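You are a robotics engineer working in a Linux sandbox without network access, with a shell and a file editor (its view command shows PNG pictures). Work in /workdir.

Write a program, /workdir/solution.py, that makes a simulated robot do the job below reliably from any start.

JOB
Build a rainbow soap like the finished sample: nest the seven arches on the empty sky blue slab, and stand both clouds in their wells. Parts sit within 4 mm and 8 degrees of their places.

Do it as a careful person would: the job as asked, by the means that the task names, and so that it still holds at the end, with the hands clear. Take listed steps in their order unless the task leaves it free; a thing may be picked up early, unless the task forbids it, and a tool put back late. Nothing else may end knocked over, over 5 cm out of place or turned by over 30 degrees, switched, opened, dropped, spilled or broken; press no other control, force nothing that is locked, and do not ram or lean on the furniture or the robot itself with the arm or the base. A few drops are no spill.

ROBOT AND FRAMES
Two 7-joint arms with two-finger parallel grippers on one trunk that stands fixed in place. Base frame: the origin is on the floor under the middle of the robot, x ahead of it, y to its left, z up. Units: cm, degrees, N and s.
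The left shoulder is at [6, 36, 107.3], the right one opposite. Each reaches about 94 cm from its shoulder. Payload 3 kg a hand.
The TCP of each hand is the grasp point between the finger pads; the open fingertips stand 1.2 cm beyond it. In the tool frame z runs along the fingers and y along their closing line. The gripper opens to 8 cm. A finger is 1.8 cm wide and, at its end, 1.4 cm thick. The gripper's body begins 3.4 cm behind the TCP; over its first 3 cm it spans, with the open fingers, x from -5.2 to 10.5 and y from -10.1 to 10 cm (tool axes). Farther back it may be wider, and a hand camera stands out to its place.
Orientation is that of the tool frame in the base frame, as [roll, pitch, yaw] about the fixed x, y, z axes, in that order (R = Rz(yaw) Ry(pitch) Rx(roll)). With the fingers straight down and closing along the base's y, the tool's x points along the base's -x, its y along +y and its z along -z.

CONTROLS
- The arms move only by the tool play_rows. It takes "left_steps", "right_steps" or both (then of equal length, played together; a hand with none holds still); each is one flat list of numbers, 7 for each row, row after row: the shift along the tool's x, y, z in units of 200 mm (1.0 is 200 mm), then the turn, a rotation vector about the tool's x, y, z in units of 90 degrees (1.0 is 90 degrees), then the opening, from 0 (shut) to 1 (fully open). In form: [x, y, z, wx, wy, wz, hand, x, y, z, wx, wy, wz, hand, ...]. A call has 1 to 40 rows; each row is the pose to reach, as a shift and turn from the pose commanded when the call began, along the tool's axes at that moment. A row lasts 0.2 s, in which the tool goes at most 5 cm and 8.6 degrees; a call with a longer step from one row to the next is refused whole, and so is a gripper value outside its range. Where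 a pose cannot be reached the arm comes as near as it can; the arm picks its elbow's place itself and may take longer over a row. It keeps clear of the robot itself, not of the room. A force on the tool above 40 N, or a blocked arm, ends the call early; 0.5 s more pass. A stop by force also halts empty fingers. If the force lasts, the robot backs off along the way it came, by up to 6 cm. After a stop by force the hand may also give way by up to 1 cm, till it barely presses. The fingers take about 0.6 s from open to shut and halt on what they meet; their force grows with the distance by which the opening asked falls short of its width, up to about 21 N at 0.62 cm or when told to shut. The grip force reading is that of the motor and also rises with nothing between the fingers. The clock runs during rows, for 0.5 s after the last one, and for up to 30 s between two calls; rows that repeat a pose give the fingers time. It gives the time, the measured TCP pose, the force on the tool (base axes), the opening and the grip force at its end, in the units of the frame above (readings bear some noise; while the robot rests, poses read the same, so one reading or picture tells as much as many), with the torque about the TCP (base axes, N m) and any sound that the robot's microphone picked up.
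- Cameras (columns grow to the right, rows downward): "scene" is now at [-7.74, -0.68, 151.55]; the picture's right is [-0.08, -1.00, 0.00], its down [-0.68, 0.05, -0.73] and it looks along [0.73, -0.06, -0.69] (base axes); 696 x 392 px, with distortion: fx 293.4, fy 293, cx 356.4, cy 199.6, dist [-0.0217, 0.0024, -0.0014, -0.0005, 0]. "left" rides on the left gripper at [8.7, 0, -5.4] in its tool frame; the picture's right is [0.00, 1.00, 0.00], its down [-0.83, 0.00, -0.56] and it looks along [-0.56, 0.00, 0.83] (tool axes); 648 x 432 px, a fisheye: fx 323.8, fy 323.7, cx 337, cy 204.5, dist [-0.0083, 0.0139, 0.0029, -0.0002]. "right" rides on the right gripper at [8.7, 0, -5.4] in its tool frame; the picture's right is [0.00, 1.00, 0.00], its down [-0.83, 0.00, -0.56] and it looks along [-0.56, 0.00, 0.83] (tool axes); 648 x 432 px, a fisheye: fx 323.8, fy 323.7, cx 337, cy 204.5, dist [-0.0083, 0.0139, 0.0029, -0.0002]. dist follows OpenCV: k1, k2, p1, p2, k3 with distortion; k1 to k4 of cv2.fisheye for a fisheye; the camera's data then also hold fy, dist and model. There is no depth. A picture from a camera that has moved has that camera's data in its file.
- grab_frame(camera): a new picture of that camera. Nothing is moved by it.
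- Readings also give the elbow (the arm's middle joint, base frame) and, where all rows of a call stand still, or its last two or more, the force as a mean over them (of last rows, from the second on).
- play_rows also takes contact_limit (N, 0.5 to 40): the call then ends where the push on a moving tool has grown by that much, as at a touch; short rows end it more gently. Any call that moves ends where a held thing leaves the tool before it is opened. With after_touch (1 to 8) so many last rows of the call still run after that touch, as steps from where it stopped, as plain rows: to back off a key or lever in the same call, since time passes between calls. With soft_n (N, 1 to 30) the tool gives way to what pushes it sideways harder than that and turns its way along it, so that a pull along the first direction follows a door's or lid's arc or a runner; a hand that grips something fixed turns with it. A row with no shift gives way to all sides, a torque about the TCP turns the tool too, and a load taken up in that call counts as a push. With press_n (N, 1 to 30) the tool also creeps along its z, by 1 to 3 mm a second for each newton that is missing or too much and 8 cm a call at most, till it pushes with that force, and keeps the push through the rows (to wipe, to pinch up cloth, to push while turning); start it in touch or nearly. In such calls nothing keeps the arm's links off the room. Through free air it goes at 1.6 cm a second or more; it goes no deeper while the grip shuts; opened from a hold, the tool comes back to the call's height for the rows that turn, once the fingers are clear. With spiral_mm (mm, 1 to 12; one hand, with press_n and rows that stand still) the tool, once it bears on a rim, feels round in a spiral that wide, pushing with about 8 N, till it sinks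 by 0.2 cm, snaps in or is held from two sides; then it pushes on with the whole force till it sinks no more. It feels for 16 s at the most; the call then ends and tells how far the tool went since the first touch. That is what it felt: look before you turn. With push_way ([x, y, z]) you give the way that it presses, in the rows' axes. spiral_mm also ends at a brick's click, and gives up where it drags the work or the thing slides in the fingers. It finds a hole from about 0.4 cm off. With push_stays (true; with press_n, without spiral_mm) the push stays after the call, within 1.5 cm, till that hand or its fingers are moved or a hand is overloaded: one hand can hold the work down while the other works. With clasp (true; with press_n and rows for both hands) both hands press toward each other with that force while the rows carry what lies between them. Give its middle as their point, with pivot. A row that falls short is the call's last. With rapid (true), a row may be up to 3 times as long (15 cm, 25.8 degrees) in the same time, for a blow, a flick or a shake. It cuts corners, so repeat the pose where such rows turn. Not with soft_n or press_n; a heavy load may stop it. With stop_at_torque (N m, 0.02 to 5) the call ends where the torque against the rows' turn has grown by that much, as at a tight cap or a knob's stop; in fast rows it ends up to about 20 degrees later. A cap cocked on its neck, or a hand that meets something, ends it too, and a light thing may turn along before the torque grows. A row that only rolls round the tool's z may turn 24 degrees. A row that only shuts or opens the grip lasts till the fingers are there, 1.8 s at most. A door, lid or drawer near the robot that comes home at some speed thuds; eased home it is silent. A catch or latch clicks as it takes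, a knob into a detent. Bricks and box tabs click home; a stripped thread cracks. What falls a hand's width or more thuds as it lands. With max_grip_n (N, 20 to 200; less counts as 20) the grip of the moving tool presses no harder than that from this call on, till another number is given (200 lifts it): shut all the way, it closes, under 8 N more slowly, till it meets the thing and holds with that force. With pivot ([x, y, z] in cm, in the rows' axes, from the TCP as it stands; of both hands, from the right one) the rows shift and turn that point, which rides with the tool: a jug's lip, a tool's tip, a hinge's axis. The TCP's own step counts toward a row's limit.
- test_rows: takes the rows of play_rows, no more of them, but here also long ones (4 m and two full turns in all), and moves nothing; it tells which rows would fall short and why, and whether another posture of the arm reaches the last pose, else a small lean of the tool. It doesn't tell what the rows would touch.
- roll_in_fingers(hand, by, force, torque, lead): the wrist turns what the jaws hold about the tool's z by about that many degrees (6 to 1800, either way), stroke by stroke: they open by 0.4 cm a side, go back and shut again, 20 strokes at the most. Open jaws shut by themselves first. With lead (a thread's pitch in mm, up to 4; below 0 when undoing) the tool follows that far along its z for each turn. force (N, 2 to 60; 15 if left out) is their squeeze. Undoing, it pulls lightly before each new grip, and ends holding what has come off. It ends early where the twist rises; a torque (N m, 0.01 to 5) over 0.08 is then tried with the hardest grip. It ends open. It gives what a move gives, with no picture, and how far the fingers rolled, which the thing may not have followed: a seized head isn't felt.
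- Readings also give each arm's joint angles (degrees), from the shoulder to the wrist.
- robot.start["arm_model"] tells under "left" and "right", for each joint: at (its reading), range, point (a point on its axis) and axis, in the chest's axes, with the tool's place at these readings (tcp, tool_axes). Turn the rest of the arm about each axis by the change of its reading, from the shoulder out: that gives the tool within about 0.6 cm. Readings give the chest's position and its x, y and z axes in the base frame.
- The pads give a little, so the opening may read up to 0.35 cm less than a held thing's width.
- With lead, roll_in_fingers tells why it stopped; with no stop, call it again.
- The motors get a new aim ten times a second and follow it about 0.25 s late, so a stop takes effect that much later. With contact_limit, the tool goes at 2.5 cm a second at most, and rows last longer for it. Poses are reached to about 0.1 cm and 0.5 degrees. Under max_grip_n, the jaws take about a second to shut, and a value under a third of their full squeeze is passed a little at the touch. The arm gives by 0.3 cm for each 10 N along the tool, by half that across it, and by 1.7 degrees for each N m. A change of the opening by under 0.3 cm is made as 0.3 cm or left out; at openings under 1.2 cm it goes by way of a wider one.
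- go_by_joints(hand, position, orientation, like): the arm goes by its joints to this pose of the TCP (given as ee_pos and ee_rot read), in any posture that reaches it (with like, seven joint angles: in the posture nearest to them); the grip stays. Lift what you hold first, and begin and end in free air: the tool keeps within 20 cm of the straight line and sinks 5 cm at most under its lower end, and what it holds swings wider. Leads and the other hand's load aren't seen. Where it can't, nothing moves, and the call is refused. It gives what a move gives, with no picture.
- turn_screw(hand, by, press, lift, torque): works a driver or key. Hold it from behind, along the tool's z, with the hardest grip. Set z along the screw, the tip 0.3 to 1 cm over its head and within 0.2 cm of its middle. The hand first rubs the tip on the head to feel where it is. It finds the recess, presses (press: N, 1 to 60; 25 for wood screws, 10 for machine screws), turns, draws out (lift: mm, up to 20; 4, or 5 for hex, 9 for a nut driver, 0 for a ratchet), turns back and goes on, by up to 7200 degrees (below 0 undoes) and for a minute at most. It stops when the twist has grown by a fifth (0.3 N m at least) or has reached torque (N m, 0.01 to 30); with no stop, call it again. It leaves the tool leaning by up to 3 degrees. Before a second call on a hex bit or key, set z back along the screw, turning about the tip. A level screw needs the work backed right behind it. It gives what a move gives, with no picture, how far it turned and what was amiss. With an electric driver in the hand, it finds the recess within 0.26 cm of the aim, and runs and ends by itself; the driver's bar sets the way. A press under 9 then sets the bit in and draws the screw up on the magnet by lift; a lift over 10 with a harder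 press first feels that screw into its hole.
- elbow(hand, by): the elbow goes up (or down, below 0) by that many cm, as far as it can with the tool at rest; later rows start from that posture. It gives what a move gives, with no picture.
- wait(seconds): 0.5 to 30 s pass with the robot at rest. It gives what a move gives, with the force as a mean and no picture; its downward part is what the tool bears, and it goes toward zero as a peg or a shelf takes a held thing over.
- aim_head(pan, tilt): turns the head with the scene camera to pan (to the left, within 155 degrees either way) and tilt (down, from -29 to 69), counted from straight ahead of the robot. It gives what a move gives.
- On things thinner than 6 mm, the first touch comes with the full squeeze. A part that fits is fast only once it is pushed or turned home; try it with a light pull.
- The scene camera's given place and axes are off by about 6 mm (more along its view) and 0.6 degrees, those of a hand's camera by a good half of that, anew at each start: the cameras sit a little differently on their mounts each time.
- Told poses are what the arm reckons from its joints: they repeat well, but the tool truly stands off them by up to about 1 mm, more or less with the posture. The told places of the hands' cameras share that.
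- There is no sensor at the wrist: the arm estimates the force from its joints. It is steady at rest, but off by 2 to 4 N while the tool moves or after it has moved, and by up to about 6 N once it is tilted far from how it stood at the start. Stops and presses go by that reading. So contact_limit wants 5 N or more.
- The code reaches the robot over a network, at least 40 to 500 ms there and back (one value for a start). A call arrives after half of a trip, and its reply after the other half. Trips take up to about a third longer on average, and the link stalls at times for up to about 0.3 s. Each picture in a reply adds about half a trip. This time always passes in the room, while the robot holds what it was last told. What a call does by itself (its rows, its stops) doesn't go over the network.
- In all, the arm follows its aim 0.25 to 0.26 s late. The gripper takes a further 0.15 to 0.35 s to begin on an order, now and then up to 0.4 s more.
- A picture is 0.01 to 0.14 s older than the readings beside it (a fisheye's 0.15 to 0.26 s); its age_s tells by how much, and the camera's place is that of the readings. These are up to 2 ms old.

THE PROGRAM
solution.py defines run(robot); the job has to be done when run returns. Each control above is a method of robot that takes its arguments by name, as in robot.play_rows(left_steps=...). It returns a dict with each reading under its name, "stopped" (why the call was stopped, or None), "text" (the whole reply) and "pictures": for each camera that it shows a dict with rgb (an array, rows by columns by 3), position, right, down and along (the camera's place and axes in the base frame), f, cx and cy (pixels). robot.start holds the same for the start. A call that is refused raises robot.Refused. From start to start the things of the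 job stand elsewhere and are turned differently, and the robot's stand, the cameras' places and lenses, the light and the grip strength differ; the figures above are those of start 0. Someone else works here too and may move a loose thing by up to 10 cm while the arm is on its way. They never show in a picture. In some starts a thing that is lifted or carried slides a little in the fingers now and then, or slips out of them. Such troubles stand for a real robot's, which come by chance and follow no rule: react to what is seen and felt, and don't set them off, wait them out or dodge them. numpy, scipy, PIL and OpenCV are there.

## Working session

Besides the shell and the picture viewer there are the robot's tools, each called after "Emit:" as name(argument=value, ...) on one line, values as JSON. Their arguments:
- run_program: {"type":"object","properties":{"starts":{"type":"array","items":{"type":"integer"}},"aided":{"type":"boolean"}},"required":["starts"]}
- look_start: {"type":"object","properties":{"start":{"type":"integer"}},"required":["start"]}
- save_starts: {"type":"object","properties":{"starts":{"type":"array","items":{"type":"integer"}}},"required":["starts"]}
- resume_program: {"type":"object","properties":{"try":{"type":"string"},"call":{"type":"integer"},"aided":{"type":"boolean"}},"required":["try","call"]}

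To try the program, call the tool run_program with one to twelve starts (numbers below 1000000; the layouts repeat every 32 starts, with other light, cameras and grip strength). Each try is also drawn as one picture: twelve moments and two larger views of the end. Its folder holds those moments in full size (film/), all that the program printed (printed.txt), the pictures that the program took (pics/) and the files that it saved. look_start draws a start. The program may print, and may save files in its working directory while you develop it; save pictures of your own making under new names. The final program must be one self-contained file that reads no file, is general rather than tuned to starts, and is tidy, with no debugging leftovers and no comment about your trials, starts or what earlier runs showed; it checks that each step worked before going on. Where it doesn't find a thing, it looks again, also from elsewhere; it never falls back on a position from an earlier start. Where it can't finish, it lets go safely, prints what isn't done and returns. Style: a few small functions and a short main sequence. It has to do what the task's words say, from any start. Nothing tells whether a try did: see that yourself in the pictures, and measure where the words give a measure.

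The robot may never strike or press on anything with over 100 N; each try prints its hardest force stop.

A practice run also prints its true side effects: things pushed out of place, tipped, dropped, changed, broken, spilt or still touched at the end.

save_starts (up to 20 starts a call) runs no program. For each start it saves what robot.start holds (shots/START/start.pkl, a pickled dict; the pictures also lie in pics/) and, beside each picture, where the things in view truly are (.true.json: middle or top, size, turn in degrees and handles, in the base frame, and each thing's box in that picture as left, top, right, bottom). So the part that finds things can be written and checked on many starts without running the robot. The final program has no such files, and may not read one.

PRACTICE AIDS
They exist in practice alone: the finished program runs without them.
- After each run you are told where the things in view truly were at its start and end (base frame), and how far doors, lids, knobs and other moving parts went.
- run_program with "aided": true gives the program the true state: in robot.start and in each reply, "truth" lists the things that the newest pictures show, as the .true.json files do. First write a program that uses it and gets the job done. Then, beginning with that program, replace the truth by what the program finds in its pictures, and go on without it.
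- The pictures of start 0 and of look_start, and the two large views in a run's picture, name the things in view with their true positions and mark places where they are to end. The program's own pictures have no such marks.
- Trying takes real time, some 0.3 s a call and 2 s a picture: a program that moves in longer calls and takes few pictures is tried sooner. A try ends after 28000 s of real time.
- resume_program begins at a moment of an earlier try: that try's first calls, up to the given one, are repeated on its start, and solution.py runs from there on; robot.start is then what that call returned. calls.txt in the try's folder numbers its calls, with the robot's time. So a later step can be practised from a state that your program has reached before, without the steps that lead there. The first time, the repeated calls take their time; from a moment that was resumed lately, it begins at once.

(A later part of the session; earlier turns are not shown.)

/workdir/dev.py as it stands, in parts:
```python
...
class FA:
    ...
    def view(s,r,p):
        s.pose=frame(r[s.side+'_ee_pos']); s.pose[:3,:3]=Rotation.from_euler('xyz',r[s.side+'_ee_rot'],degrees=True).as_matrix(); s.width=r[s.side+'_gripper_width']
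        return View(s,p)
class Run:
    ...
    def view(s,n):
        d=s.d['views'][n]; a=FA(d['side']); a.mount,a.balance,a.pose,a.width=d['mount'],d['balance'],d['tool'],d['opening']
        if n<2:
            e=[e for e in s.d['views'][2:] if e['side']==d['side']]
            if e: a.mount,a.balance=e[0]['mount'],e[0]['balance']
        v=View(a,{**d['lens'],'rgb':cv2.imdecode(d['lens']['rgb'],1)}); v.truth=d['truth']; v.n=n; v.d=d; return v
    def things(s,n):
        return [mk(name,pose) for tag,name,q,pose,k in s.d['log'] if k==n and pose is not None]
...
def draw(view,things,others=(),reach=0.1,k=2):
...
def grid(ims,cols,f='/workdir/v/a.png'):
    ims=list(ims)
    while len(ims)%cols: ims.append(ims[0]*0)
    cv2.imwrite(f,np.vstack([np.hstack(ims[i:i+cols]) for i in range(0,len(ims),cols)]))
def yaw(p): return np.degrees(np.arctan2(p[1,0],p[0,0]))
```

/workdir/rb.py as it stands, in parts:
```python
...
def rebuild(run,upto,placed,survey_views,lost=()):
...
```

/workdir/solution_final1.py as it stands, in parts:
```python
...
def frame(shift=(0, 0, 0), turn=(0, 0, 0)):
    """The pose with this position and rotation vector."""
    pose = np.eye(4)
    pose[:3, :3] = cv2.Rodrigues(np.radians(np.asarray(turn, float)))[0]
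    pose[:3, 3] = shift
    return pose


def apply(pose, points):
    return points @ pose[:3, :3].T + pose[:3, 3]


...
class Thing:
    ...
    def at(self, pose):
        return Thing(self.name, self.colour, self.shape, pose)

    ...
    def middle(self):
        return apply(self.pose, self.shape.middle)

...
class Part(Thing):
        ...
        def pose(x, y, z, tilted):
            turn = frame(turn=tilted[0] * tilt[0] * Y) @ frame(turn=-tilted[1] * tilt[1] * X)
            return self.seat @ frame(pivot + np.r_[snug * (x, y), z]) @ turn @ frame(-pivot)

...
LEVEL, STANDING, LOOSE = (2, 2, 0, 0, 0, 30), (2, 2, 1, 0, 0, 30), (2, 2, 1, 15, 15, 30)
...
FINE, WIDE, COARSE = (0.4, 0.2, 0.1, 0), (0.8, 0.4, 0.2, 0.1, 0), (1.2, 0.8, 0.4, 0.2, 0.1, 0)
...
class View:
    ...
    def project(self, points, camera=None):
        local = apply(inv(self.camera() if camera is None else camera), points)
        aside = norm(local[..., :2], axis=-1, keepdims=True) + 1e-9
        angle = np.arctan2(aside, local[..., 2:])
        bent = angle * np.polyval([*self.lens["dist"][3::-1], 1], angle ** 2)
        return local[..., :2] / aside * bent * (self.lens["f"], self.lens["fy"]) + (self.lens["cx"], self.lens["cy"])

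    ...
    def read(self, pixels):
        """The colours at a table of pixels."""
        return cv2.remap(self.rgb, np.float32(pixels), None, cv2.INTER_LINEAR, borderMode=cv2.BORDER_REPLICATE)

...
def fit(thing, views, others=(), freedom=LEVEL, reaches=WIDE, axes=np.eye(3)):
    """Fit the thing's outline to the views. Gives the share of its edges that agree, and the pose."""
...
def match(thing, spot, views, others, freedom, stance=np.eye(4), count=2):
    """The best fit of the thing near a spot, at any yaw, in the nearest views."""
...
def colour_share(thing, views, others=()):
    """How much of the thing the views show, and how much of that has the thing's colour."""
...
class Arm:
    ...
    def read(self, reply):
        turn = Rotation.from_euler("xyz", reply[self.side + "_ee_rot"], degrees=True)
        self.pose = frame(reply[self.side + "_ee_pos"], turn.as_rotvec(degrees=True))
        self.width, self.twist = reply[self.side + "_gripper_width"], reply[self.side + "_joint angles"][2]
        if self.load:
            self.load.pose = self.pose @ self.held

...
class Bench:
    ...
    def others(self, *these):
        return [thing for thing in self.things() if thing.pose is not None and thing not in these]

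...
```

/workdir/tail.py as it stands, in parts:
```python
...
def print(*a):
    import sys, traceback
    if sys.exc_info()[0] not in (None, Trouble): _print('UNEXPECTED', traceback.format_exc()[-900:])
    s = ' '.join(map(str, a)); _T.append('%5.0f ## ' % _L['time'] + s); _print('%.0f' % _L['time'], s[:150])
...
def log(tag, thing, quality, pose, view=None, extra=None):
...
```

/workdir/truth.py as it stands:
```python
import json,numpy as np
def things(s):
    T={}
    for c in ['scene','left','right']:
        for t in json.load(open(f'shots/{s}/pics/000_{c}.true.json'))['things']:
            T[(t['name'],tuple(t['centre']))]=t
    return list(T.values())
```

View /workdir/v/a.png

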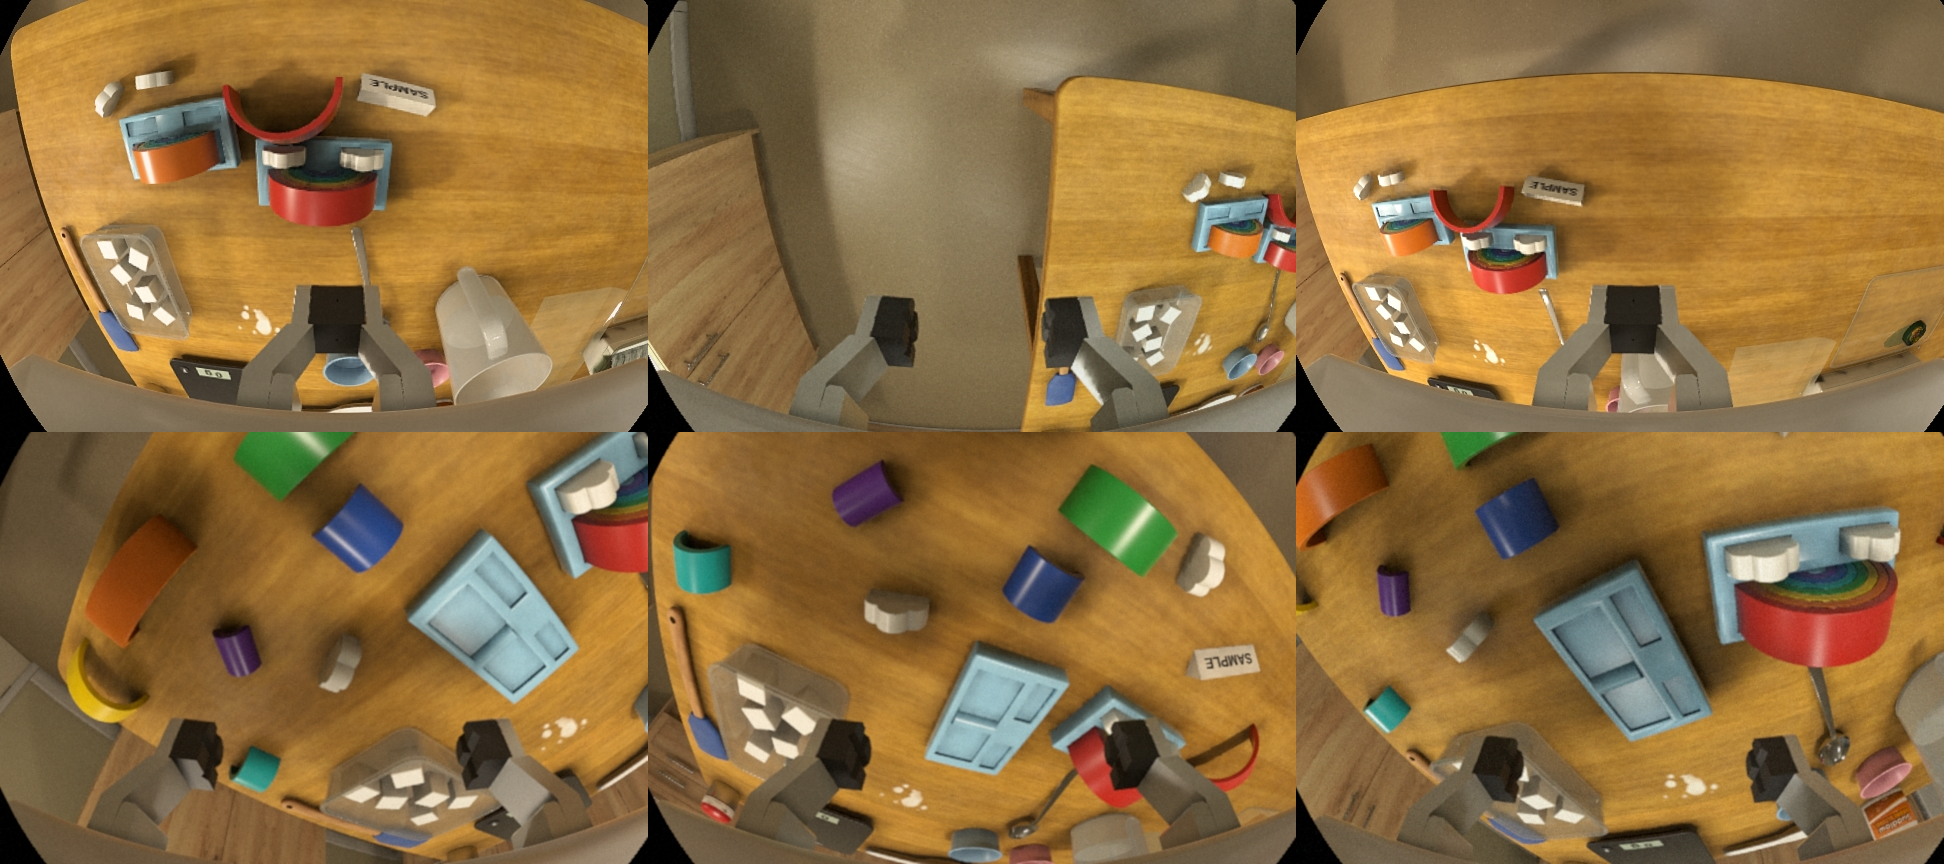

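Emit:
run_program(starts=[28,31,24,25,30], aided=true)

```text
start 28: the program ran to its end; ended at 347 s after 136 calls; force stops 0; side effects: none; picture: runs/044_start28/film.png
truly, at the start (base frame, cm): sky blue soap slab middle [79.5, 2.3, 77.1], turned -85.0 degrees; purple soap arch middle [82.8, -18.2, 76.7], turned 138.0 degrees; blue soap arch middle [69.6, 12.2, 77.0], turned -87.0 degrees; teal soap arch middle [73.6, -16.1, 77.4], turned -1.0 degrees; green soap arch middle [63.3, 14.0, 77.7], turned -63.0 degrees; yellow soap arch middle [65.2, -17.5, 78.0], turned -131.0 degrees; orange soap arch middle [61.6, -1.2, 78.4], turned -92.0 degrees; red soap arch middle [65.0, 29.3, 78.7], turned -81.0 degrees; soap cloud middle [71.1, 3.1, 77.3], turned 8.0 degrees; soap cloud middle [70.4, -6.4, 77.3], turned -42.0 degrees; sample sign middle [71.9, 23.1, 77.1], turned -102.0 degrees; finished rainbow soap middle [79.6, 17.5, 79.4], turned -92.0 degrees; soap base cube middle [88.9, -11.0, 77.8], turned 5.0 degrees
truly, at the end (base frame, cm): sky blue soap slab middle [79.5, 2.3, 77.1], turned -85.0 degrees; purple soap arch middle [82.8, -18.2, 76.7], turned 138.0 degrees; blue soap arch middle [69.6, 12.2, 77.0], turned -87.0 degrees; teal soap arch middle [73.6, -16.1, 77.4], turned -1.0 degrees; green soap arch middle [63.3, 14.0, 77.7], turned -63.0 degrees; yellow soap arch middle [65.2, -17.5, 78.0], turned -131.0 degrees; orange soap arch middle [61.6, -1.2, 78.4], turned -92.0 degrees; red soap arch middle [65.0, 29.3, 78.7], turned -81.0 degrees; soap cloud middle [71.1, 3.1, 77.3], turned 8.0 degrees; soap cloud middle [70.4, -6.4, 77.3], turned -42.0 degrees
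73 Trouble: the blue arch is not where it was.
125 Trouble: the blue arch is not where it was.
178 Trouble: the blue arch is not where it was.
230 Trouble: the blue arch is not where it was.
286 Trouble: the blue arch is not where it was.
342 Trouble: the blue arch is not where it was.
347 Not done: the purple arch is not in its place.
347 Not done: the blue arch is not in its place.
347 Not done: the teal arch is not in its place.
347 Not done: the green arch is not in its place.
347 Not done: the yellow arch is not in its place.
347 Not done: the orange arch is not in its place.
347 Not done: the red arch is not in its place.
347 Not done: the cloud is not in its place.
347 Not done: the cloud is not in its place.
347 cpu 107 elbow 118.92 [13, -32, -17, 145, -10, 66, 3, -26, -32, 18, 145, 10, 66, -15]

start 31: the program ran to its end; ended at 237 s after 96 calls; force stops 0; side effects: none; picture: runs/044_start31/film.png
truly, at the start (base frame, cm): sky blue soap slab middle [83.2, 8.1, 77.1], turned -173.0 degrees; purple soap arch middle [71.3, -6.6, 76.7], turned 52.0 degrees; blue soap arch middle [71.3, 5.2, 77.0], turned -87.0 degrees; teal soap arch middle [80.9, -18.3, 77.4], turned -83.0 degrees; green soap arch middle [65.5, 6.7, 77.7], turned -92.0 degrees; yellow soap arch middle [64.1, -18.6, 78.0], turned -11.0 degrees; orange soap arch middle [63.1, -6.9, 78.4], turned -92.0 degrees; red soap arch middle [77.1, 37.9, 78.7], turned -28.0 degrees; soap cloud middle [64.1, 13.3, 77.3], turned -161.0 degrees; soap cloud middle [77.1, -2.2, 77.3], turned -72.0 degrees; sample sign middle [68.5, 23.4, 77.1], turned -56.0 degrees; finished rainbow soap middle [80.0, 21.1, 79.4], turned -96.0 degrees
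truly, at the end (base frame, cm): sky blue soap slab middle [83.2, 8.1, 77.1], turned -173.0 degrees; purple soap arch middle [71.3, -6.6, 76.7], turned 52.0 degrees; blue soap arch middle [75.0, -12.0, 77.0], turned -135.0 degrees; teal soap arch middle [80.9, -18.3, 77.4], turned -83.0 degrees; green soap arch middle [67.1, 40.1, 77.7], turned -90.0 degrees; yellow soap arch middle [64.1, -18.6, 78.0], turned -11.0 degrees; orange soap arch middle [63.1, -6.9, 78.4], turned -92.0 degrees; red soap arch middle [77.1, 37.9, 78.7], turned -28.0 degrees; soap cloud middle [64.1, 13.3, 77.3], turned -161.0 degrees; soap cloud middle [77.1, -2.2, 77.3], turned -72.0 degrees; sample sign middle [68.5, 23.4, 77.1], turned -56.0 degrees
90    STOP stopped in row 11 (right hand): the held thing left the tool; the commanded [-1.00 0.60 -0.30]
90 Trouble: the blue arch slipped out of the fingers.
194 Trouble: the fingers cannot get at the slab.
201 Trouble: the fingers cannot get at the slab.
209 Trouble: the fingers cannot get at the slab.
216 Trouble: the fingers cannot get at the slab.
224 Trouble: the fingers cannot get at the slab.
237 Not done: the purple arch is not in its place.
237 Not done: the blue arch is not in its place.
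237 Not done: the teal arch is not in its place.
237 Not done: the green arch is not in its place.
237 Not done: the yellow arch is not in its place.
237 Not done: the orange arch is not in its place.
237 Not done: the red arch is not in its place.
237 Not done: the cloud is not in its place.
237 Not done: the cloud is not in its place.
237 cpu 68 elbow 112.61 [30, -36, -32, 145, -19, 68, 10, 8, -31, -12, 145, -7, 65, 0]

start 24: the program ran to its end; ended at 516 s after 224 calls; force stops 0; side effects: none; picture: runs/044_start24/film.png
truly, at the start (base frame, cm): sky blue soap slab middle [79.1, 0.9, 77.1], turned -99.0 degrees; purple soap arch middle [75.3, -12.2, 76.7], turned 13.0 degrees; blue soap arch middle [61.8, 2.9, 77.0], turned 44.0 degrees; teal soap arch middle [70.5, 1.4, 77.4], turned -92.0 degrees; green soap arch middle [64.1, 15.2, 77.7], turned -130.0 degrees; yellow soap arch middle [61.6, -18.7, 78.0], turned -57.0 degrees; orange soap arch middle [63.2, -7.9, 78.4], turned -96.0 degrees; red soap arch middle [70.4, 33.7, 78.7], turned -15.0 degrees; soap cloud middle [70.5, 9.1, 77.3], turned 3.0 degrees; soap cloud middle [81.0, -18.1, 77.3], turned 125.0 degrees; sample sign middle [72.1, 23.2, 77.1], turned -81.0 degrees; soap base cube middle [88.9, -11.0, 77.8], turned 5.0 degrees; finished rainbow soap middle [79.2, 19.5, 79.4], turned -90.0 degrees; soap base cube middle [90.0, -6.1, 77.8], turned -28.0 degrees; soap base cube middle [92.9, -10.3, 77.8], turned 33.0 degrees; soap cube tub middle [94.5, -8.0, 78.2], turned 3.0 degrees
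truly, at the end (base frame, cm): sky blue soap slab middle [75.4, -0.1, 77.1], turned -98.0 degrees; purple soap arch middle [76.7, -0.3, 78.1], turned 81.0 degrees; blue soap arch middle [76.6, -0.3, 78.4], turned -98.0 degrees; teal soap arch middle [76.7, -0.3, 78.8], turned -98.0 degrees; green soap arch middle [76.7, -0.3, 79.1], turned -98.0 degrees; yellow soap arch middle [76.7, -0.3, 79.4], turned -98.0 degrees; orange soap arch middle [76.6, -0.3, 79.8], turned -98.0 degrees; red soap arch middle [76.6, -0.3, 80.1], turned -98.0 degrees; soap cloud middle [73.9, 3.8, 78.7], turned -98.0 degrees; soap cloud middle [72.8, -3.4, 78.7], turned 82.0 degrees
515 cpu 41 elbow 112.1 [13, -32, -18, 145, -10, 66, 2, 12, -32, -16, 145, -9, 66, 2]

start 25: the program ran to its end; ended at 608 s after 282 calls; force stops 0; side effects: none; picture: runs/044_start25/film.png
truly, at the start (base frame, cm): sky blue soap slab middle [85.3, -16.6, 77.1], turned -87.0 degrees; purple soap arch middle [83.2, -27.4, 76.7], turned -95.0 degrees; blue soap arch middle [77.2, -5.3, 77.0], turned 141.0 degrees; teal soap arch middle [83.8, -33.7, 77.4], turned -61.0 degrees; green soap arch middle [69.3, -5.1, 77.7], turned 111.0 degrees; yellow soap arch middle [69.1, -31.0, 78.0], turned -88.0 degrees; orange soap arch middle [68.4, -20.0, 78.4], turned 88.0 degrees; red soap arch middle [72.3, 6.3, 78.7], turned -87.0 degrees; soap cloud middle [77.1, -25.3, 77.3], turned -154.0 degrees; soap cloud middle [76.4, -20.0, 77.3], turned 70.0 degrees
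truly, at the end (base frame, cm): sky blue soap slab middle [80.2, -17.5, 77.1], turned -86.0 degrees; purple soap arch middle [81.4, -17.5, 78.1], turned -87.0 degrees; blue soap arch middle [81.4, -17.4, 78.4], turned 94.0 degrees; teal soap arch middle [81.4, -17.4, 78.8], turned 94.0 degrees; green soap arch middle [81.4, -17.4, 79.1], turned -86.0 degrees; yellow soap arch middle [81.4, -17.4, 79.4], turned 94.0 degrees; orange soap arch middle [81.5, -17.4, 79.8], turned 94.0 degrees; red soap arch middle [81.5, -17.4, 80.1], turned -86.0 degrees; soap cloud middle [77.9, -14.0, 78.7], turned 94.0 degrees; soap cloud middle [78.3, -21.3, 78.7], turned 94.0 degrees
292    TEXT right hand out of reach, approached as far as the arm can: row 14 (row 14: the arm is stretched; short by 0.7 cm and 6.0 degrees)
323    TEXT right hand out of reach, approached as far as the arm can: row 5 (row 5: the arm is stretched; short by 0.2 cm and 3.0 degrees)
608 cpu 45 elbow 103.19 [-12, -30, 5, 145, 3, 65, -8, 3, -31, -8, 146, -5, 65, -2]

start 30: the program ran to its end; ended at 557 s after 248 calls; force stops 0; side effects: none; picture: runs/044_start30/film.png
truly, at the start (base frame, cm): sky blue soap slab middle [78.2, 6.1, 77.1], turned -91.0 degrees; purple soap arch middle [80.1, -12.8, 76.7], turned -86.0 degrees; blue soap arch middle [60.3, 4.3, 77.0], turned 7.0 degrees; teal soap arch middle [80.1, -5.9, 77.4], turned 131.0 degrees; green soap arch middle [69.0, 14.4, 77.7], turned -104.0 degrees; yellow soap arch middle [66.6, -13.7, 78.0], turned 55.0 degrees; orange soap arch middle [66.2, 0.5, 78.4], turned -92.0 degrees; red soap arch middle [75.6, 38.3, 78.7], turned -125.0 degrees; soap cloud middle [72.7, -5.0, 77.3], turned -5.0 degrees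; soap cloud middle [61.4, 18.0, 77.3], turned -69.0 degrees; sample sign middle [67.2, 25.7, 77.1], turned -65.0 degrees; finished rainbow soap middle [79.2, 24.5, 79.4], turned -90.0 degrees; soap base cube middle [88.9, -6.0, 77.8], turned 5.0 degrees
truly, at the end (base frame, cm): sky blue soap slab middle [76.8, 6.5, 77.1], turned -93.0 degrees; purple soap arch middle [78.0, 6.4, 78.1], turned 88.0 degrees; blue soap arch middle [78.0, 6.4, 78.4], turned -93.0 degrees; teal soap arch middle [78.0, 6.4, 78.8], turned 88.0 degrees; green soap arch middle [78.0, 6.4, 79.1], turned -93.0 degrees; yellow soap arch middle [78.0, 6.4, 79.4], turned -93.0 degrees; orange soap arch middle [78.0, 6.4, 79.8], turned -93.0 degrees; red soap arch middle [78.0, 6.5, 80.1], turned 87.0 degrees; soap cloud middle [74.8, 10.2, 78.7], turned 88.0 degrees; soap cloud middle [74.5, 2.9, 78.7], turned 88.0 degrees; sample sign middle [67.3, 25.8, 77.1], turned -65.0 degrees
267    STOP stopped in row 20 (left hand): the held thing left the tool; the commanded  [-0.60 -1.40 -1.80]
267 Trouble: the yellow arch slipped out of the fingers.
557 cpu 71 elbow 107.81 [30, -36, -32, 145, -20, 68, 11, -14, -31, 7, 145, 4, 65, -10]
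```

```bash
cd /workdir && sed -n 11,34p runs/044_start28/log.txt | cut -c1-170; cat dev.py
```

```text
    5 search purple arch q0.90 [82.83 -18.41 75.96] 136.2 err [0.03 -0.21 -0.04] -1.8 tilt 0 []
   45 inspect slab q0.96 [79.58 2.28 76.00] -85.2 err [0.08 -0.02 0.00] -0.2 tilt 0 right v3
   65 inspect slab q0.96 [79.55 2.25 76.00] -85.1 err [0.05 -0.05 -0.00] -0.1 tilt 0 left v6
   65 pull slab q0.00 [-3.00 -0.00 -0.00]
   65 shift blue arch q0.00 [71.00 14.00 76.00] 90.0 err [1.40 1.80 0.03] -3.0 tilt 0 (1.59, 'left', 40)
   73 locate blue arch q0.35 [69.99 12.21 76.00] -87.0 err [0.39 0.01 0.03] -0.0 tilt 0 v8
   73 ## Trouble: the blue arch is not where it was.
  111 seek blue arch q0.71 [69.59 12.15 76.00] 92.4 err [-0.01 -0.05 0.03] -0.6 tilt 0 (0.76,) v16
  111 pull slab q0.00 [-3.00 -0.00 -0.00]
  111 shift blue arch q0.00 [71.00 14.00 76.00] 90.0 err [1.40 1.80 0.03] -3.0 tilt 0 (1.59, 'left', 40)
  125 locate blue arch q0.33 [69.97 12.19 76.00] -87.2 err [0.37 -0.01 0.03] -0.2 tilt 0 v18
  125 ## Trouble: the blue arch is not where it was.
  164 seek blue arch q0.70 [69.60 12.17 76.00] 92.6 err [0.00 -0.03 0.03] -0.4 tilt 0 (0.76,) v26
  164 pull slab q0.00 [-3.00 -0.00 -0.00]
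  164 shift blue arch q0.00 [71.00 14.00 76.00] 90.0 err [1.40 1.80 0.03] -3.0 tilt 0 (1.59, 'left', 40)
  178 locate blue arch q0.36 [69.98 12.23 76.00] -87.2 err [0.38 0.03 0.03] -0.2 tilt 0 v28
  178 ## Trouble: the blue arch is not where it was.
  217 seek blue arch q0.71 [69.60 12.18 76.00] 92.7 err [-0.00 -0.02 0.03] -0.3 tilt 0 (0.77,) v36
  217 pull slab q0.00 [-3.00 -0.00 -0.00]
  217 shift blue arch q0.00 [71.00 14.00 76.00] 90.0 err [1.40 1.80 0.03] -3.0 tilt 0 (1.59, 'left', 40)
  230 locate blue arch q0.33 [69.98 12.23 76.00] -87.2 err [0.38 0.03 0.03] -0.2 tilt 0 v38
  230 ## Trouble: the blue arch is not where it was.
  268 seek blue arch q0.69 [69.60 12.16 76.00] 92.4 err [-0.00 -0.04 0.03] -0.6 tilt 0 (0.76,) v46
  268 pull slab q0.00 [-3.00 -0.00 -0.00]
import pickle,glob,sys,json
def log(*a,**k): pass
exec(''.join(open(f).read() for f in sorted(glob.glob('/workdir/src/*.py'))))
np.set_printoptions(precision=2,suppress=True,linewidth=200)
NOM=frame((8.66,0,-5.39))@np.block([[Rotation.from_euler('xyz',[-34.2,0,90],degrees=True).as_matrix(),np.zeros((3,1))],[np.zeros((1,3)),1]])
class FA:
    def __init__(s,side='right'): s.mount=NOM.copy(); s.balance=np.ones(3); s.side=side; s.load=None
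    def view(s,r,p):
        s.pose=frame(r[s.side+'_ee_pos']); s.pose[:3,:3]=Rotation.from_euler('xyz',r[s.side+'_ee_rot'],degrees=True).as_matrix(); s.width=r[s.side+'_gripper_width']
        return View(s,p)
class Run:
    def __init__(s,d): s.d=pickle.load(open(f'/workdir/runs/{d}/log.pkl','rb'))
    def view(s,n):
        d=s.d['views'][n]; a=FA(d['side']); a.mount,a.balance,a.pose,a.width=d['mount'],d['balance'],d['tool'],d['opening']
        if n<2:
            e=[e for e in s.d['views'][2:] if e['side']==d['side']]
            if e: a.mount,a.balance=e[0]['mount'],e[0]['balance']
        v=View(a,{**d['lens'],'rgb':cv2.imdecode(d['lens']['rgb'],1)}); v.truth=d['truth']; v.n=n; v.d=d; return v
    def things(s,n):
        return [mk(name,pose) for tag,name,q,pose,k in s.d['log'] if k==n and pose is not None]
def mk(name,pose=None):
    t=Thing('slab','sky',slab_shape()) if name=='slab' else Part('white',WELLS[0]) if name=='cloud' else Part(name.split()[0],RECESS)
    t.pose=pose; return t
def draw(view,things,others=(),reach=0.1,k=2):
    im=cv2.resize(view.lens['rgb'][:,:,::-1].copy(),None,fx=k,fy=k,interpolation=cv2.INTER_CUBIC)
    for t in things:
        o=Outline(view,t,[x for x in others if x is not t],reach)
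        if not len(o.points): continue
        m=o.misfit(t.pose)*o.reach/3
        for p,e,s in zip(view.project(apply(t.pose,o.points)),m,o.sure):
            cv2.circle(im,tuple(np.int32(((p+.5)*k-.5)*16)),20,(255,255,255) if not s else (0,255,0) if abs(e)<.75 else (0,255,255) if abs(e)<1.5 else (255,0,255),-1,cv2.LINE_AA,4)
    if hasattr(view,'n'): cv2.putText(im,str(view.n),(5,20),0,.7,(255,255,255),2)
    return im
def grid(ims,cols,f='/workdir/v/a.png'):
    ims=list(ims)
    while len(ims)%cols: ims.append(ims[0]*0)
    cv2.imwrite(f,np.vstack([np.hstack(ims[i:i+cols]) for i in range(0,len(ims),cols)]))
def yaw(p): return np.degrees(np.arctan2(p[1,0],p[0,0]))
```

```bash
cd /workdir && python3 - <<'E'
from rb import *
r,b,vs=rebuild('044_start28',7,0,[0,1])
blue=b.parts[1]; v=r.view(8)
print(blue.pose[:3,3],yaw(blue.pose))
tr=blue.at(frame((69.6,12.2,76),-87*Z))
for reaches in (FINE,WIDE,COARSE,(0.2,0.1,0),(0,)):
    for st in (blue,tr):
        q,p=fit(st,[v],b.others(blue),LEVEL,reaches); print(reaches,round(q,2),p[:3,3],round(yaw(p),1))
print(colour_share(tr,[v],b.others(blue)))
q,p=fit(blue,[v],b.others(blue),LEVEL,WIDE)
c=np.int32(v.project(tr.middle())*4)
def crop(im): return im[max(0,c[1]-250):c[1]+250,max(0,c[0]-300):c[0]+300]
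grid([crop(draw(v,[],k=4)),crop(draw(v,[tr],b.others(blue),0,k=4)),crop(draw(v,[blue.at(p)],b.others(blue),0,k=4))],3)
pts=apply(tr.pose,np.array([[0,y,2.06] for y in (-1,0,1)]+[[1.3,0,1.6],[-1.3,0,1.6],[0,1.7,1.75],[0,-1.7,1.75]]))
px=v.project(pts)[None]; col=v.read(px)*np.float32(v.arm.balance); print(cv2.cvtColor(col,cv2.COLOR_RGB2HSV))
E
```

```text
[71. 14. 76.] 90.0
(0.4, 0.2, 0.1, 0) 0.1 [70.67 14.08 76.  ] 92.8
(0.4, 0.2, 0.1, 0) 0.39 [69.6  12.19 76.  ] -87.3
(0.8, 0.4, 0.2, 0.1, 0) 0.1 [70.67 14.08 76.  ] 92.9
(0.8, 0.4, 0.2, 0.1, 0) 0.33 [69.99 12.21 76.  ] -87.3
(1.2, 0.8, 0.4, 0.2, 0.1, 0) 0.0 [69.98 14.08 76.  ] 98.5
(1.2, 0.8, 0.4, 0.2, 0.1, 0) 0.34 [69.99 12.21 76.  ] -87.3
(0.2, 0.1, 0) 0.1 [70.67 14.08 76.  ] 92.8
(0.2, 0.1, 0) 0.39 [69.6  12.18 76.  ] -87.4
(0,) 0.05 [73.85 14.09 76.  ] 91.1
(0,) 0.39 [69.6  12.19 76.  ] -87.4
(1.0, np.float64(0.75))
[[[224.17   0.53   0.5 ]
  [222.5    0.55   0.51]
  [223.03   0.57   0.51]
  [223.66   0.56   0.63]
  [223.51   0.49   0.31]
  [222.29   0.57   0.51]
  [ 14.72   0.16   0.14]]]
```

View /workdir/v/a.png

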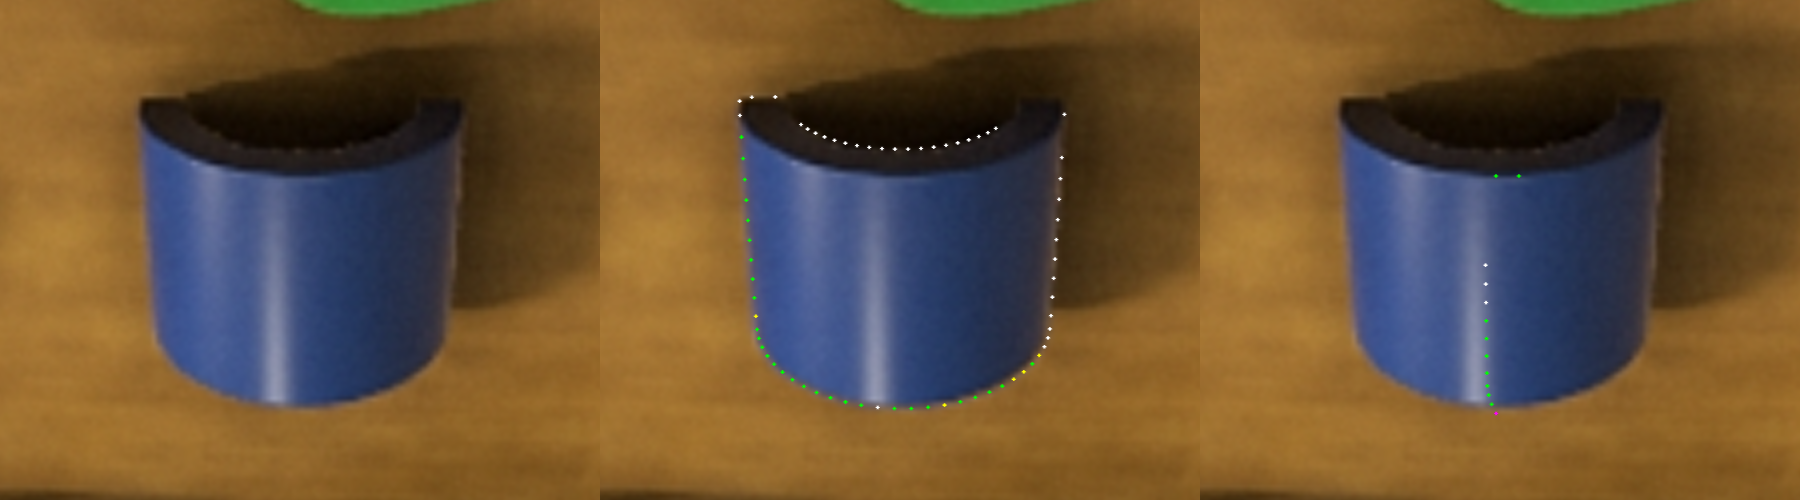

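```bash
cd /workdir && sed -n 34,50p runs/044_start28/log.txt | cut -c1-150; python3 - <<'E'
import glob,re,collections,numpy as np
D=collections.defaultdict(list); bad=[]
for f in sorted(glob.glob('runs/03[57]_*/log.txt')+glob.glob('runs/04[24]_*/log.txt')):
    for l in open(f):
        m=re.match(r'\s*(\d+) (locate|load|verify|slid|seek|review) (.*) q([\d.]+) \[.*?\] \S+ err \[(.*?)\] (\S+) tilt (\d+).* v(\d+)',l)
        if m:
            e=np.array(m[5].split(),float); q=float(m[4])
            if m[7]=='0':
                D[m[2],m[3]].append((q,np.hypot(*e[:2])))
                if (q<0.5 or np.hypot(*e[:2])>0.28) and m[2]!='load' and 'start28' not in f: bad.append((f[5:-8],m[1],m[2],m[3],q,e.tolist(),m[6],m[8]))
for k in sorted(D):
    a=np.array(D[k]); 
    if len(a)>8: print(k,len(a),'q',np.percentile(a[:,0],[0,5,25,50]).round(2),'err',np.percentile(a[:,1],[50,95,100]).round(2))
for b in bad: print(*b)
E
ls runs | sed 's/_.*//' | uniq -c | tail -14; ls runs/*/log.pkl | wc -l; cat ev_search.py
```

```text
  268 pull slab q0.00 [-3.00 -0.00 -0.00]
  268 slide blue arch q0.00 [69.60 12.16 76.00] 92.4 err [-0.00 -0.04 0.03] -0.6 tilt 0 [2.83 2.83 0.00]
  286 locate blue arch q0.34 [69.98 12.19 76.00] 93.1 err [0.38 -0.01 0.03] 0.1 tilt 0 v48
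  286 ## Trouble: the blue arch is not where it was.
  328 seek blue arch q0.69 [69.60 12.16 76.00] 92.8 err [0.00 -0.04 0.03] -0.2 tilt 0 (0.77,) v56
  328 pull slab q0.00 [-3.00 -0.00 -0.00]
  328 shift blue arch q0.00 [71.00 14.00 76.00] 90.0 err [1.40 1.80 0.03] -3.0 tilt 0 (1.59, 'left', 40)
  342 locate blue arch q0.33 [69.97 12.22 76.00] -87.2 err [0.37 0.02 0.03] -0.2 tilt 0 v58
  342 ## Trouble: the blue arch is not where it was.
  347 ## Not done: the purple arch is not in its place.
  347 ## Not done: the blue arch is not in its place.
  347 ## Not done: the teal arch is not in its place.
  347 ## Not done: the green arch is not in its place.
  347 ## Not done: the yellow arch is not in its place.
  347 ## Not done: the orange arch is not in its place.
  347 ## Not done: the red arch is not in its place.
  347 ## Not done: the cloud is not in its place.
('load', 'blue arch') 67 q [0.39 0.78 0.83 0.92] err [0.08 0.19 0.22]
('load', 'cloud') 123 q [0.25 0.41 0.72 0.88] err [0.08 0.19 0.56]
('load', 'green arch') 61 q [0.83 0.91 0.94 0.96] err [0.07 0.13 0.18]
('load', 'orange arch') 58 q [0.85 0.92 0.94 0.96] err [0.07 0.14 0.18]
('load', 'purple arch') 71 q [0.74 0.81 0.94 0.97] err [0.07 0.16 0.22]
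('load', 'red arch') 56 q [0.76 0.8  0.84 0.89] err [0.06 0.13 0.16]
('load', 'teal arch') 63 q [0.75 0.78 0.86 0.91] err [0.06 0.14 0.19]
('load', 'yellow arch') 56 q [0.6  0.83 0.89 0.92] err [0.06 0.14 0.18]
('locate', 'blue arch') 87 q [0.   0.34 0.86 0.96] err [0.06 0.38 6.36]
('locate', 'cloud') 161 q [0.   0.89 0.98 1.  ] err [0.06 0.16 5.29]
('locate', 'green arch') 78 q [0.   0.83 0.94 0.96] err [0.06 0.14 8.91]
('locate', 'orange arch') 77 q [0.06 0.82 0.95 0.97] err [0.06 0.12 8.41]
('locate', 'purple arch') 90 q [0.   0.72 0.95 0.98] err [0.07 0.17 7.06]
('locate', 'red arch') 68 q [0.62 0.68 0.79 0.82] err [0.06 0.17 0.21]
('locate', 'slab') 844 q [0.5  0.84 0.91 0.95] err [0.06 0.15 0.3 ]
('locate', 'teal arch') 81 q [0.   0.78 0.95 0.97] err [0.06 0.15 9.62]
('locate', 'yellow arch') 70 q [0.71 0.82 0.92 0.95] err [0.06 0.12 0.13]
('review', 'slab') 78 q [0.89 0.91 0.93 0.94] err [0.07 0.15 0.19]
('seek', 'blue arch') 9 q [0.69 0.69 0.7  0.71] err [0.04 0.12 0.15]
('seek', 'cloud') 51 q [0.35 0.36 0.39 0.42] err [18.4  35.97 46.36]
('verify', 'blue arch') 36 q [0.73 0.8  0.92 0.94] err [0.07 0.16 0.21]
('verify', 'cloud') 122 q [0.77 0.84 0.9  0.94] err [0.08 0.18 0.26]
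('verify', 'green arch') 33 q [0.85 0.86 0.91 0.94] err [0.07 0.16 0.25]
('verify', 'orange arch') 35 q [0.91 0.92 0.94 0.97] err [0.08 0.17 0.23]
('verify', 'purple arch') 34 q [0.73 0.76 0.92 0.94] err [0.07 0.16 0.19]
('verify', 'red arch') 80 q [0.82 0.89 0.93 0.94] err [0.08 0.16 0.17]
('verify', 'teal arch') 38 q [0.8  0.88 0.92 0.94] err [0.09 0.18 0.27]
('verify', 'yellow arch') 34 q [0.84 0.87 0.92 0.96] err [0.07 0.19 0.21]
035_start20 88 locate cloud 0.0 [2.98, -4.27, 0.03] 39.5 9
035_start20 514 locate cloud 0.79 [0.57, -0.05, -0.07] 0.4 62
035_start20 655 seek cloud 0.38 [-1.49, 18.34, -1.37] 21.4 79
035_start20 675 seek cloud 0.39 [-1.49, 18.38, -1.37] 21.4 82
035_start20 698 seek cloud 0.47 [16.12, -2.94, 0.12] -76.7 85
035_start20 769 seek cloud 0.4 [-1.51, 18.33, -1.37] 21.0 94
035_start20 789 seek cloud 0.37 [-1.46, 18.32, -1.37] 21.4 97
035_start20 812 seek cloud 0.58 [15.79, -2.91, 0.22] -87.6 100
035_start20 883 seek cloud 0.36 [-2.93, 21.54, -1.99] -15.2 109
035_start20 903 seek cloud 0.4 [-1.51, 18.36, -1.37] 20.4 112
035_start20 928 seek cloud 0.56 [15.82, -2.9, 0.21] -87.0 115
035_start20 999 seek cloud 0.36 [-1.56, 18.46, -1.37] 20.6 124
035_start20 1019 seek cloud 0.39 [-1.54, 18.32, -1.37] 20.6 127
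035_start20 1043 seek cloud 0.56 [15.86, -3.22, 0.22] -70.5 130
035_start20 1115 seek cloud 0.36 [-1.52, 18.37, -1.37] 21.0 139
035_start20 1134 seek cloud 0.36 [-1.49, 18.41, -1.37] 22.4 142
035_start20 1158 seek cloud 0.55 [15.78, -2.9, 0.2] -88.7 145
035_start20 1230 seek cloud 0.37 [-1.48, 18.33, -1.37] 20.9 154
035_start20 1249 seek cloud 0.41 [-1.54, 18.37, -1.37] 20.2 157
035_start20 1273 seek cloud 0.55 [15.9, -3.21, 0.17] -69.5 160
035_start20 1343 seek cloud 0.43 [-1.48, 18.43, -1.37] 22.8 169
035_start20 1366 seek cloud 0.56 [15.76, -2.92, 0.25] -88.9 172
035_start20 1390 seek cloud 0.39 [-1.53, 18.37, -1.37] 19.9 175
035_start20 1461 seek cloud 0.41 [-1.51, 18.3, -1.37] 20.9 184
035_start20 1486 seek cloud 0.46 [16.23, -2.84, -0.48] -20.2 187
035_start20 1510 seek cloud 0.35 [-2.9, 21.56, -1.99] -16.5 190
035_start20 1580 seek cloud 0.37 [-2.89, 21.52, -1.99] -14.3 199
035_start20 1600 seek cloud 0.45 [-1.51, 18.36, -1.37] 21.8 202
035_start20 1624 seek cloud 0.58 [15.79, -2.92, 0.21] -88.3 205
035_start20 1696 seek cloud 0.37 [-1.49, 18.37, -1.37] 21.4 214
035_start20 1715 seek cloud 0.41 [-1.52, 18.34, -1.37] 20.4 217
035_start20 1739 seek cloud 0.55 [15.79, -2.91, 0.19] -89.1 220
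035_start20 1810 seek cloud 0.36 [-2.93, 21.53, -1.99] -13.6 229
035_start20 1834 seek cloud 0.54 [15.78, -2.88, 0.2] -88.7 232
035_start20 1858 seek cloud 0.43 [-1.57, 18.36, -1.37] 20.6 235
035_start20 1928 seek cloud 0.36 [-1.46, 18.38, -1.37] 22.6 244
035_start20 1948 seek cloud 0.41 [-1.48, 18.37, -1.37] 22.7 247
035_start20 1972 seek cloud 0.57 [12.84, -1.45, -1.25] -9.2 250
035_start33 221 locate blue arch 0.0 [-6.36, -0.19, 0.05] 2.4 24
035_start34 228 locate orange arch 0.06 [-2.27, -8.1, -0.08] -7.5 33
035_start38 789 locate cloud 0.0 [0.1, 5.29, -0.1] 1.8 106
035_start40 739 seek cloud 0.68 [33.91, 30.59, -0.18] -72.7 101
035_start40 868 seek cloud 0.43 [34.45, 31.03, -0.02] -55.5 117
035_start40 896 seek cloud 0.64 [31.86, 1.63, 1.71] 82.2 120
035_start40 1171 seek cloud 0.4 [31.84, 1.71, 1.66] 88.8 157
035_start40 1300 seek cloud 0.41 [31.84, 1.65, 1.69] 85.7 174
035_start40 1792 seek cloud 0.41 [31.84, 1.66, 1.71] 84.2 239
035_start40 2136 seek cloud 0.4 [31.8, 1.72, 1.67] 88.4 284
035_start41 152 locate teal arch 0.0 [-4.03, -8.74, -0.05] -6.5 20
037_start42 256 locate green arch 0.0 [-2.6, 8.52, 0.03] 0.2 41
037_start51 353 locate slab 0.84 [0.26, -0.15, 0.07] 0.6 52
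037_start53 94 locate blue arch 0.45 [-0.05, 0.03, 0.04] 1.2 9
042_start101 80 locate purple arch 0.0 [-1.76, 6.84, 0.04] 9.1 9
042_start102 162 seek cloud 0.57 [8.32, 3.34, 1.86] -13.1 16
042_start102 194 seek cloud 0.42 [22.57, 33.07, 4.91] 34.5 19
042_start103 119 locate purple arch 0.53 [0.31, 0.05, 0.01] 0.9 13
044_start25 502 locate cloud 0.76 [-0.4, 0.02, -0.03] 0.3 60
044_start25 505 locate cloud 0.66 [-0.42, 0.05, -0.03] 0.2 61
      2 031
      2 032
      2 033
      8 034
      8 035
      1 036
     10 037
      6 038
      6 039
      6 040
      4 041
     10 042
     10 043
      5 044
113
from dev import *
from truth import things
import time
for d in sorted(sum([glob.glob(f'runs/{p}*') for p in sys.argv[1:]],[])):
    r=Run(d[5:]); views=[r.view(0),r.view(1)]; T=views[1].truth; L=r.d['log']
    table=[p for t,n,q,p,k in L if n=='slab'][0][2,3]
    sample=Thing('sample','sky',soap_shape([Part(c,RECESS) for c in RADII]+[Part('white',w) for w in WELLS]),[p for t,n,q,p,k in L if n=='sample'][0])
    out=[];fa=[]
    for c in ['white',*RADII]:
        p=Part(c,RECESS if c!='white' else WELLS[0]); tr=[t for t in T if ('cloud' if c=='white' else c+' soap') in t['name']]
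        good=[];bad=[(0,0)]
        for spot in seeds(p,views,[sample],table):
            q,pose=match(p,spot,views,[sample],LEVEL)
            q2=np.mean([fit(p.at(pose),[v],[sample],(.2,.2,0,0,0,1),(.4,.2,0))[0] for v in views])
            (good if min([norm(pose[:2,3]-t['centre'][:2]) for t in tr]+[9])<1 else bad).append((q,q2))
        out+=['%s %d/%d'%(c[:2],100*a,100*b) for a,b in good] or [c[:2]+' --']; fa.append(np.max(bad,0))
    print(d[5:],*out,'| false white',fa[0],'arch',np.max(fa[1:],0),flush=True)
```

```bash
cd /workdir && python3 - <<'E'
from dev import *
ims=[]
for d,n in (('042_start103',13),('044_start25',60),('044_start25',61),('035_start20',62),('037_start53',9),('044_start28',48)):
    r=Run(d); v=r.view(n); T=r.things(n)[:1]
    c=np.int32(v.project(T[0].middle())*3); im=draw(v,T,T,0,k=3)
    im=cv2.copyMakeBorder(im,300,300,300,300,cv2.BORDER_CONSTANT)
    ims.append(im[c[1]+100:c[1]+500,c[0]+60:c[0]+540])
grid(ims,3)
E
sed -n '/^  *49[0-9]/,/^  *53[0-9]/p' runs/044_start25/log.txt | cut -c1-170
```

```text
  492 seated red arch q0.00 [81.55 -17.18 77.49] 93.7 [-0.03 0.03 -0.08 0.20 -0.20 -0.07]
  495 locate slab q0.92 [80.31 -17.29 76.04] -86.5 err [0.01 0.01 0.04] 0.5 tilt 0 v59
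  495 verify red arch q0.96 [81.56 -17.14 77.35] -86.4 err [-0.04 0.06 -0.07] 0.6 tilt 0 [-0.07 0.06 -0.08 -0.12 -0.00 0.09] v59
  495 routes cloud q0.00 []
  495 shift cloud q0.00 [73.00 -12.00 76.04] 90.0 err [-0.00 0.10 -0.03] -90.0 tilt 0 (0.51, 'right', 15)
  502 locate cloud q0.76 [72.60 -12.08 76.04] -179.7 err [-0.40 0.02 -0.03] 0.3 tilt 0 v60
  505 locate cloud q0.66 [72.58 -12.05 76.04] -179.8 err [-0.42 0.05 -0.03] 0.2 tilt 0 v61
  510 taken cloud q0.00 [72.58 -12.05 76.04] -179.5 err [-0.42 0.04 -0.03] 0.5 tilt 0 ('right', 1.36)
  514 load cloud q1.00 [72.96 -12.34 83.81] 90.1 err [-0.03 0.06 0.04] 0.1 tilt 1 [0.34 -0.00 0.13 0.45 0.28 -0.13] v62
  523 routes cloud q4.00 [(1.71, 'right', 8), (1.75, 'right', 8)]
  530 locate cloud q1.00 [73.01 -11.98 76.04] 90.7 err [0.01 0.02 -0.03] -0.3 tilt 0 v63
```

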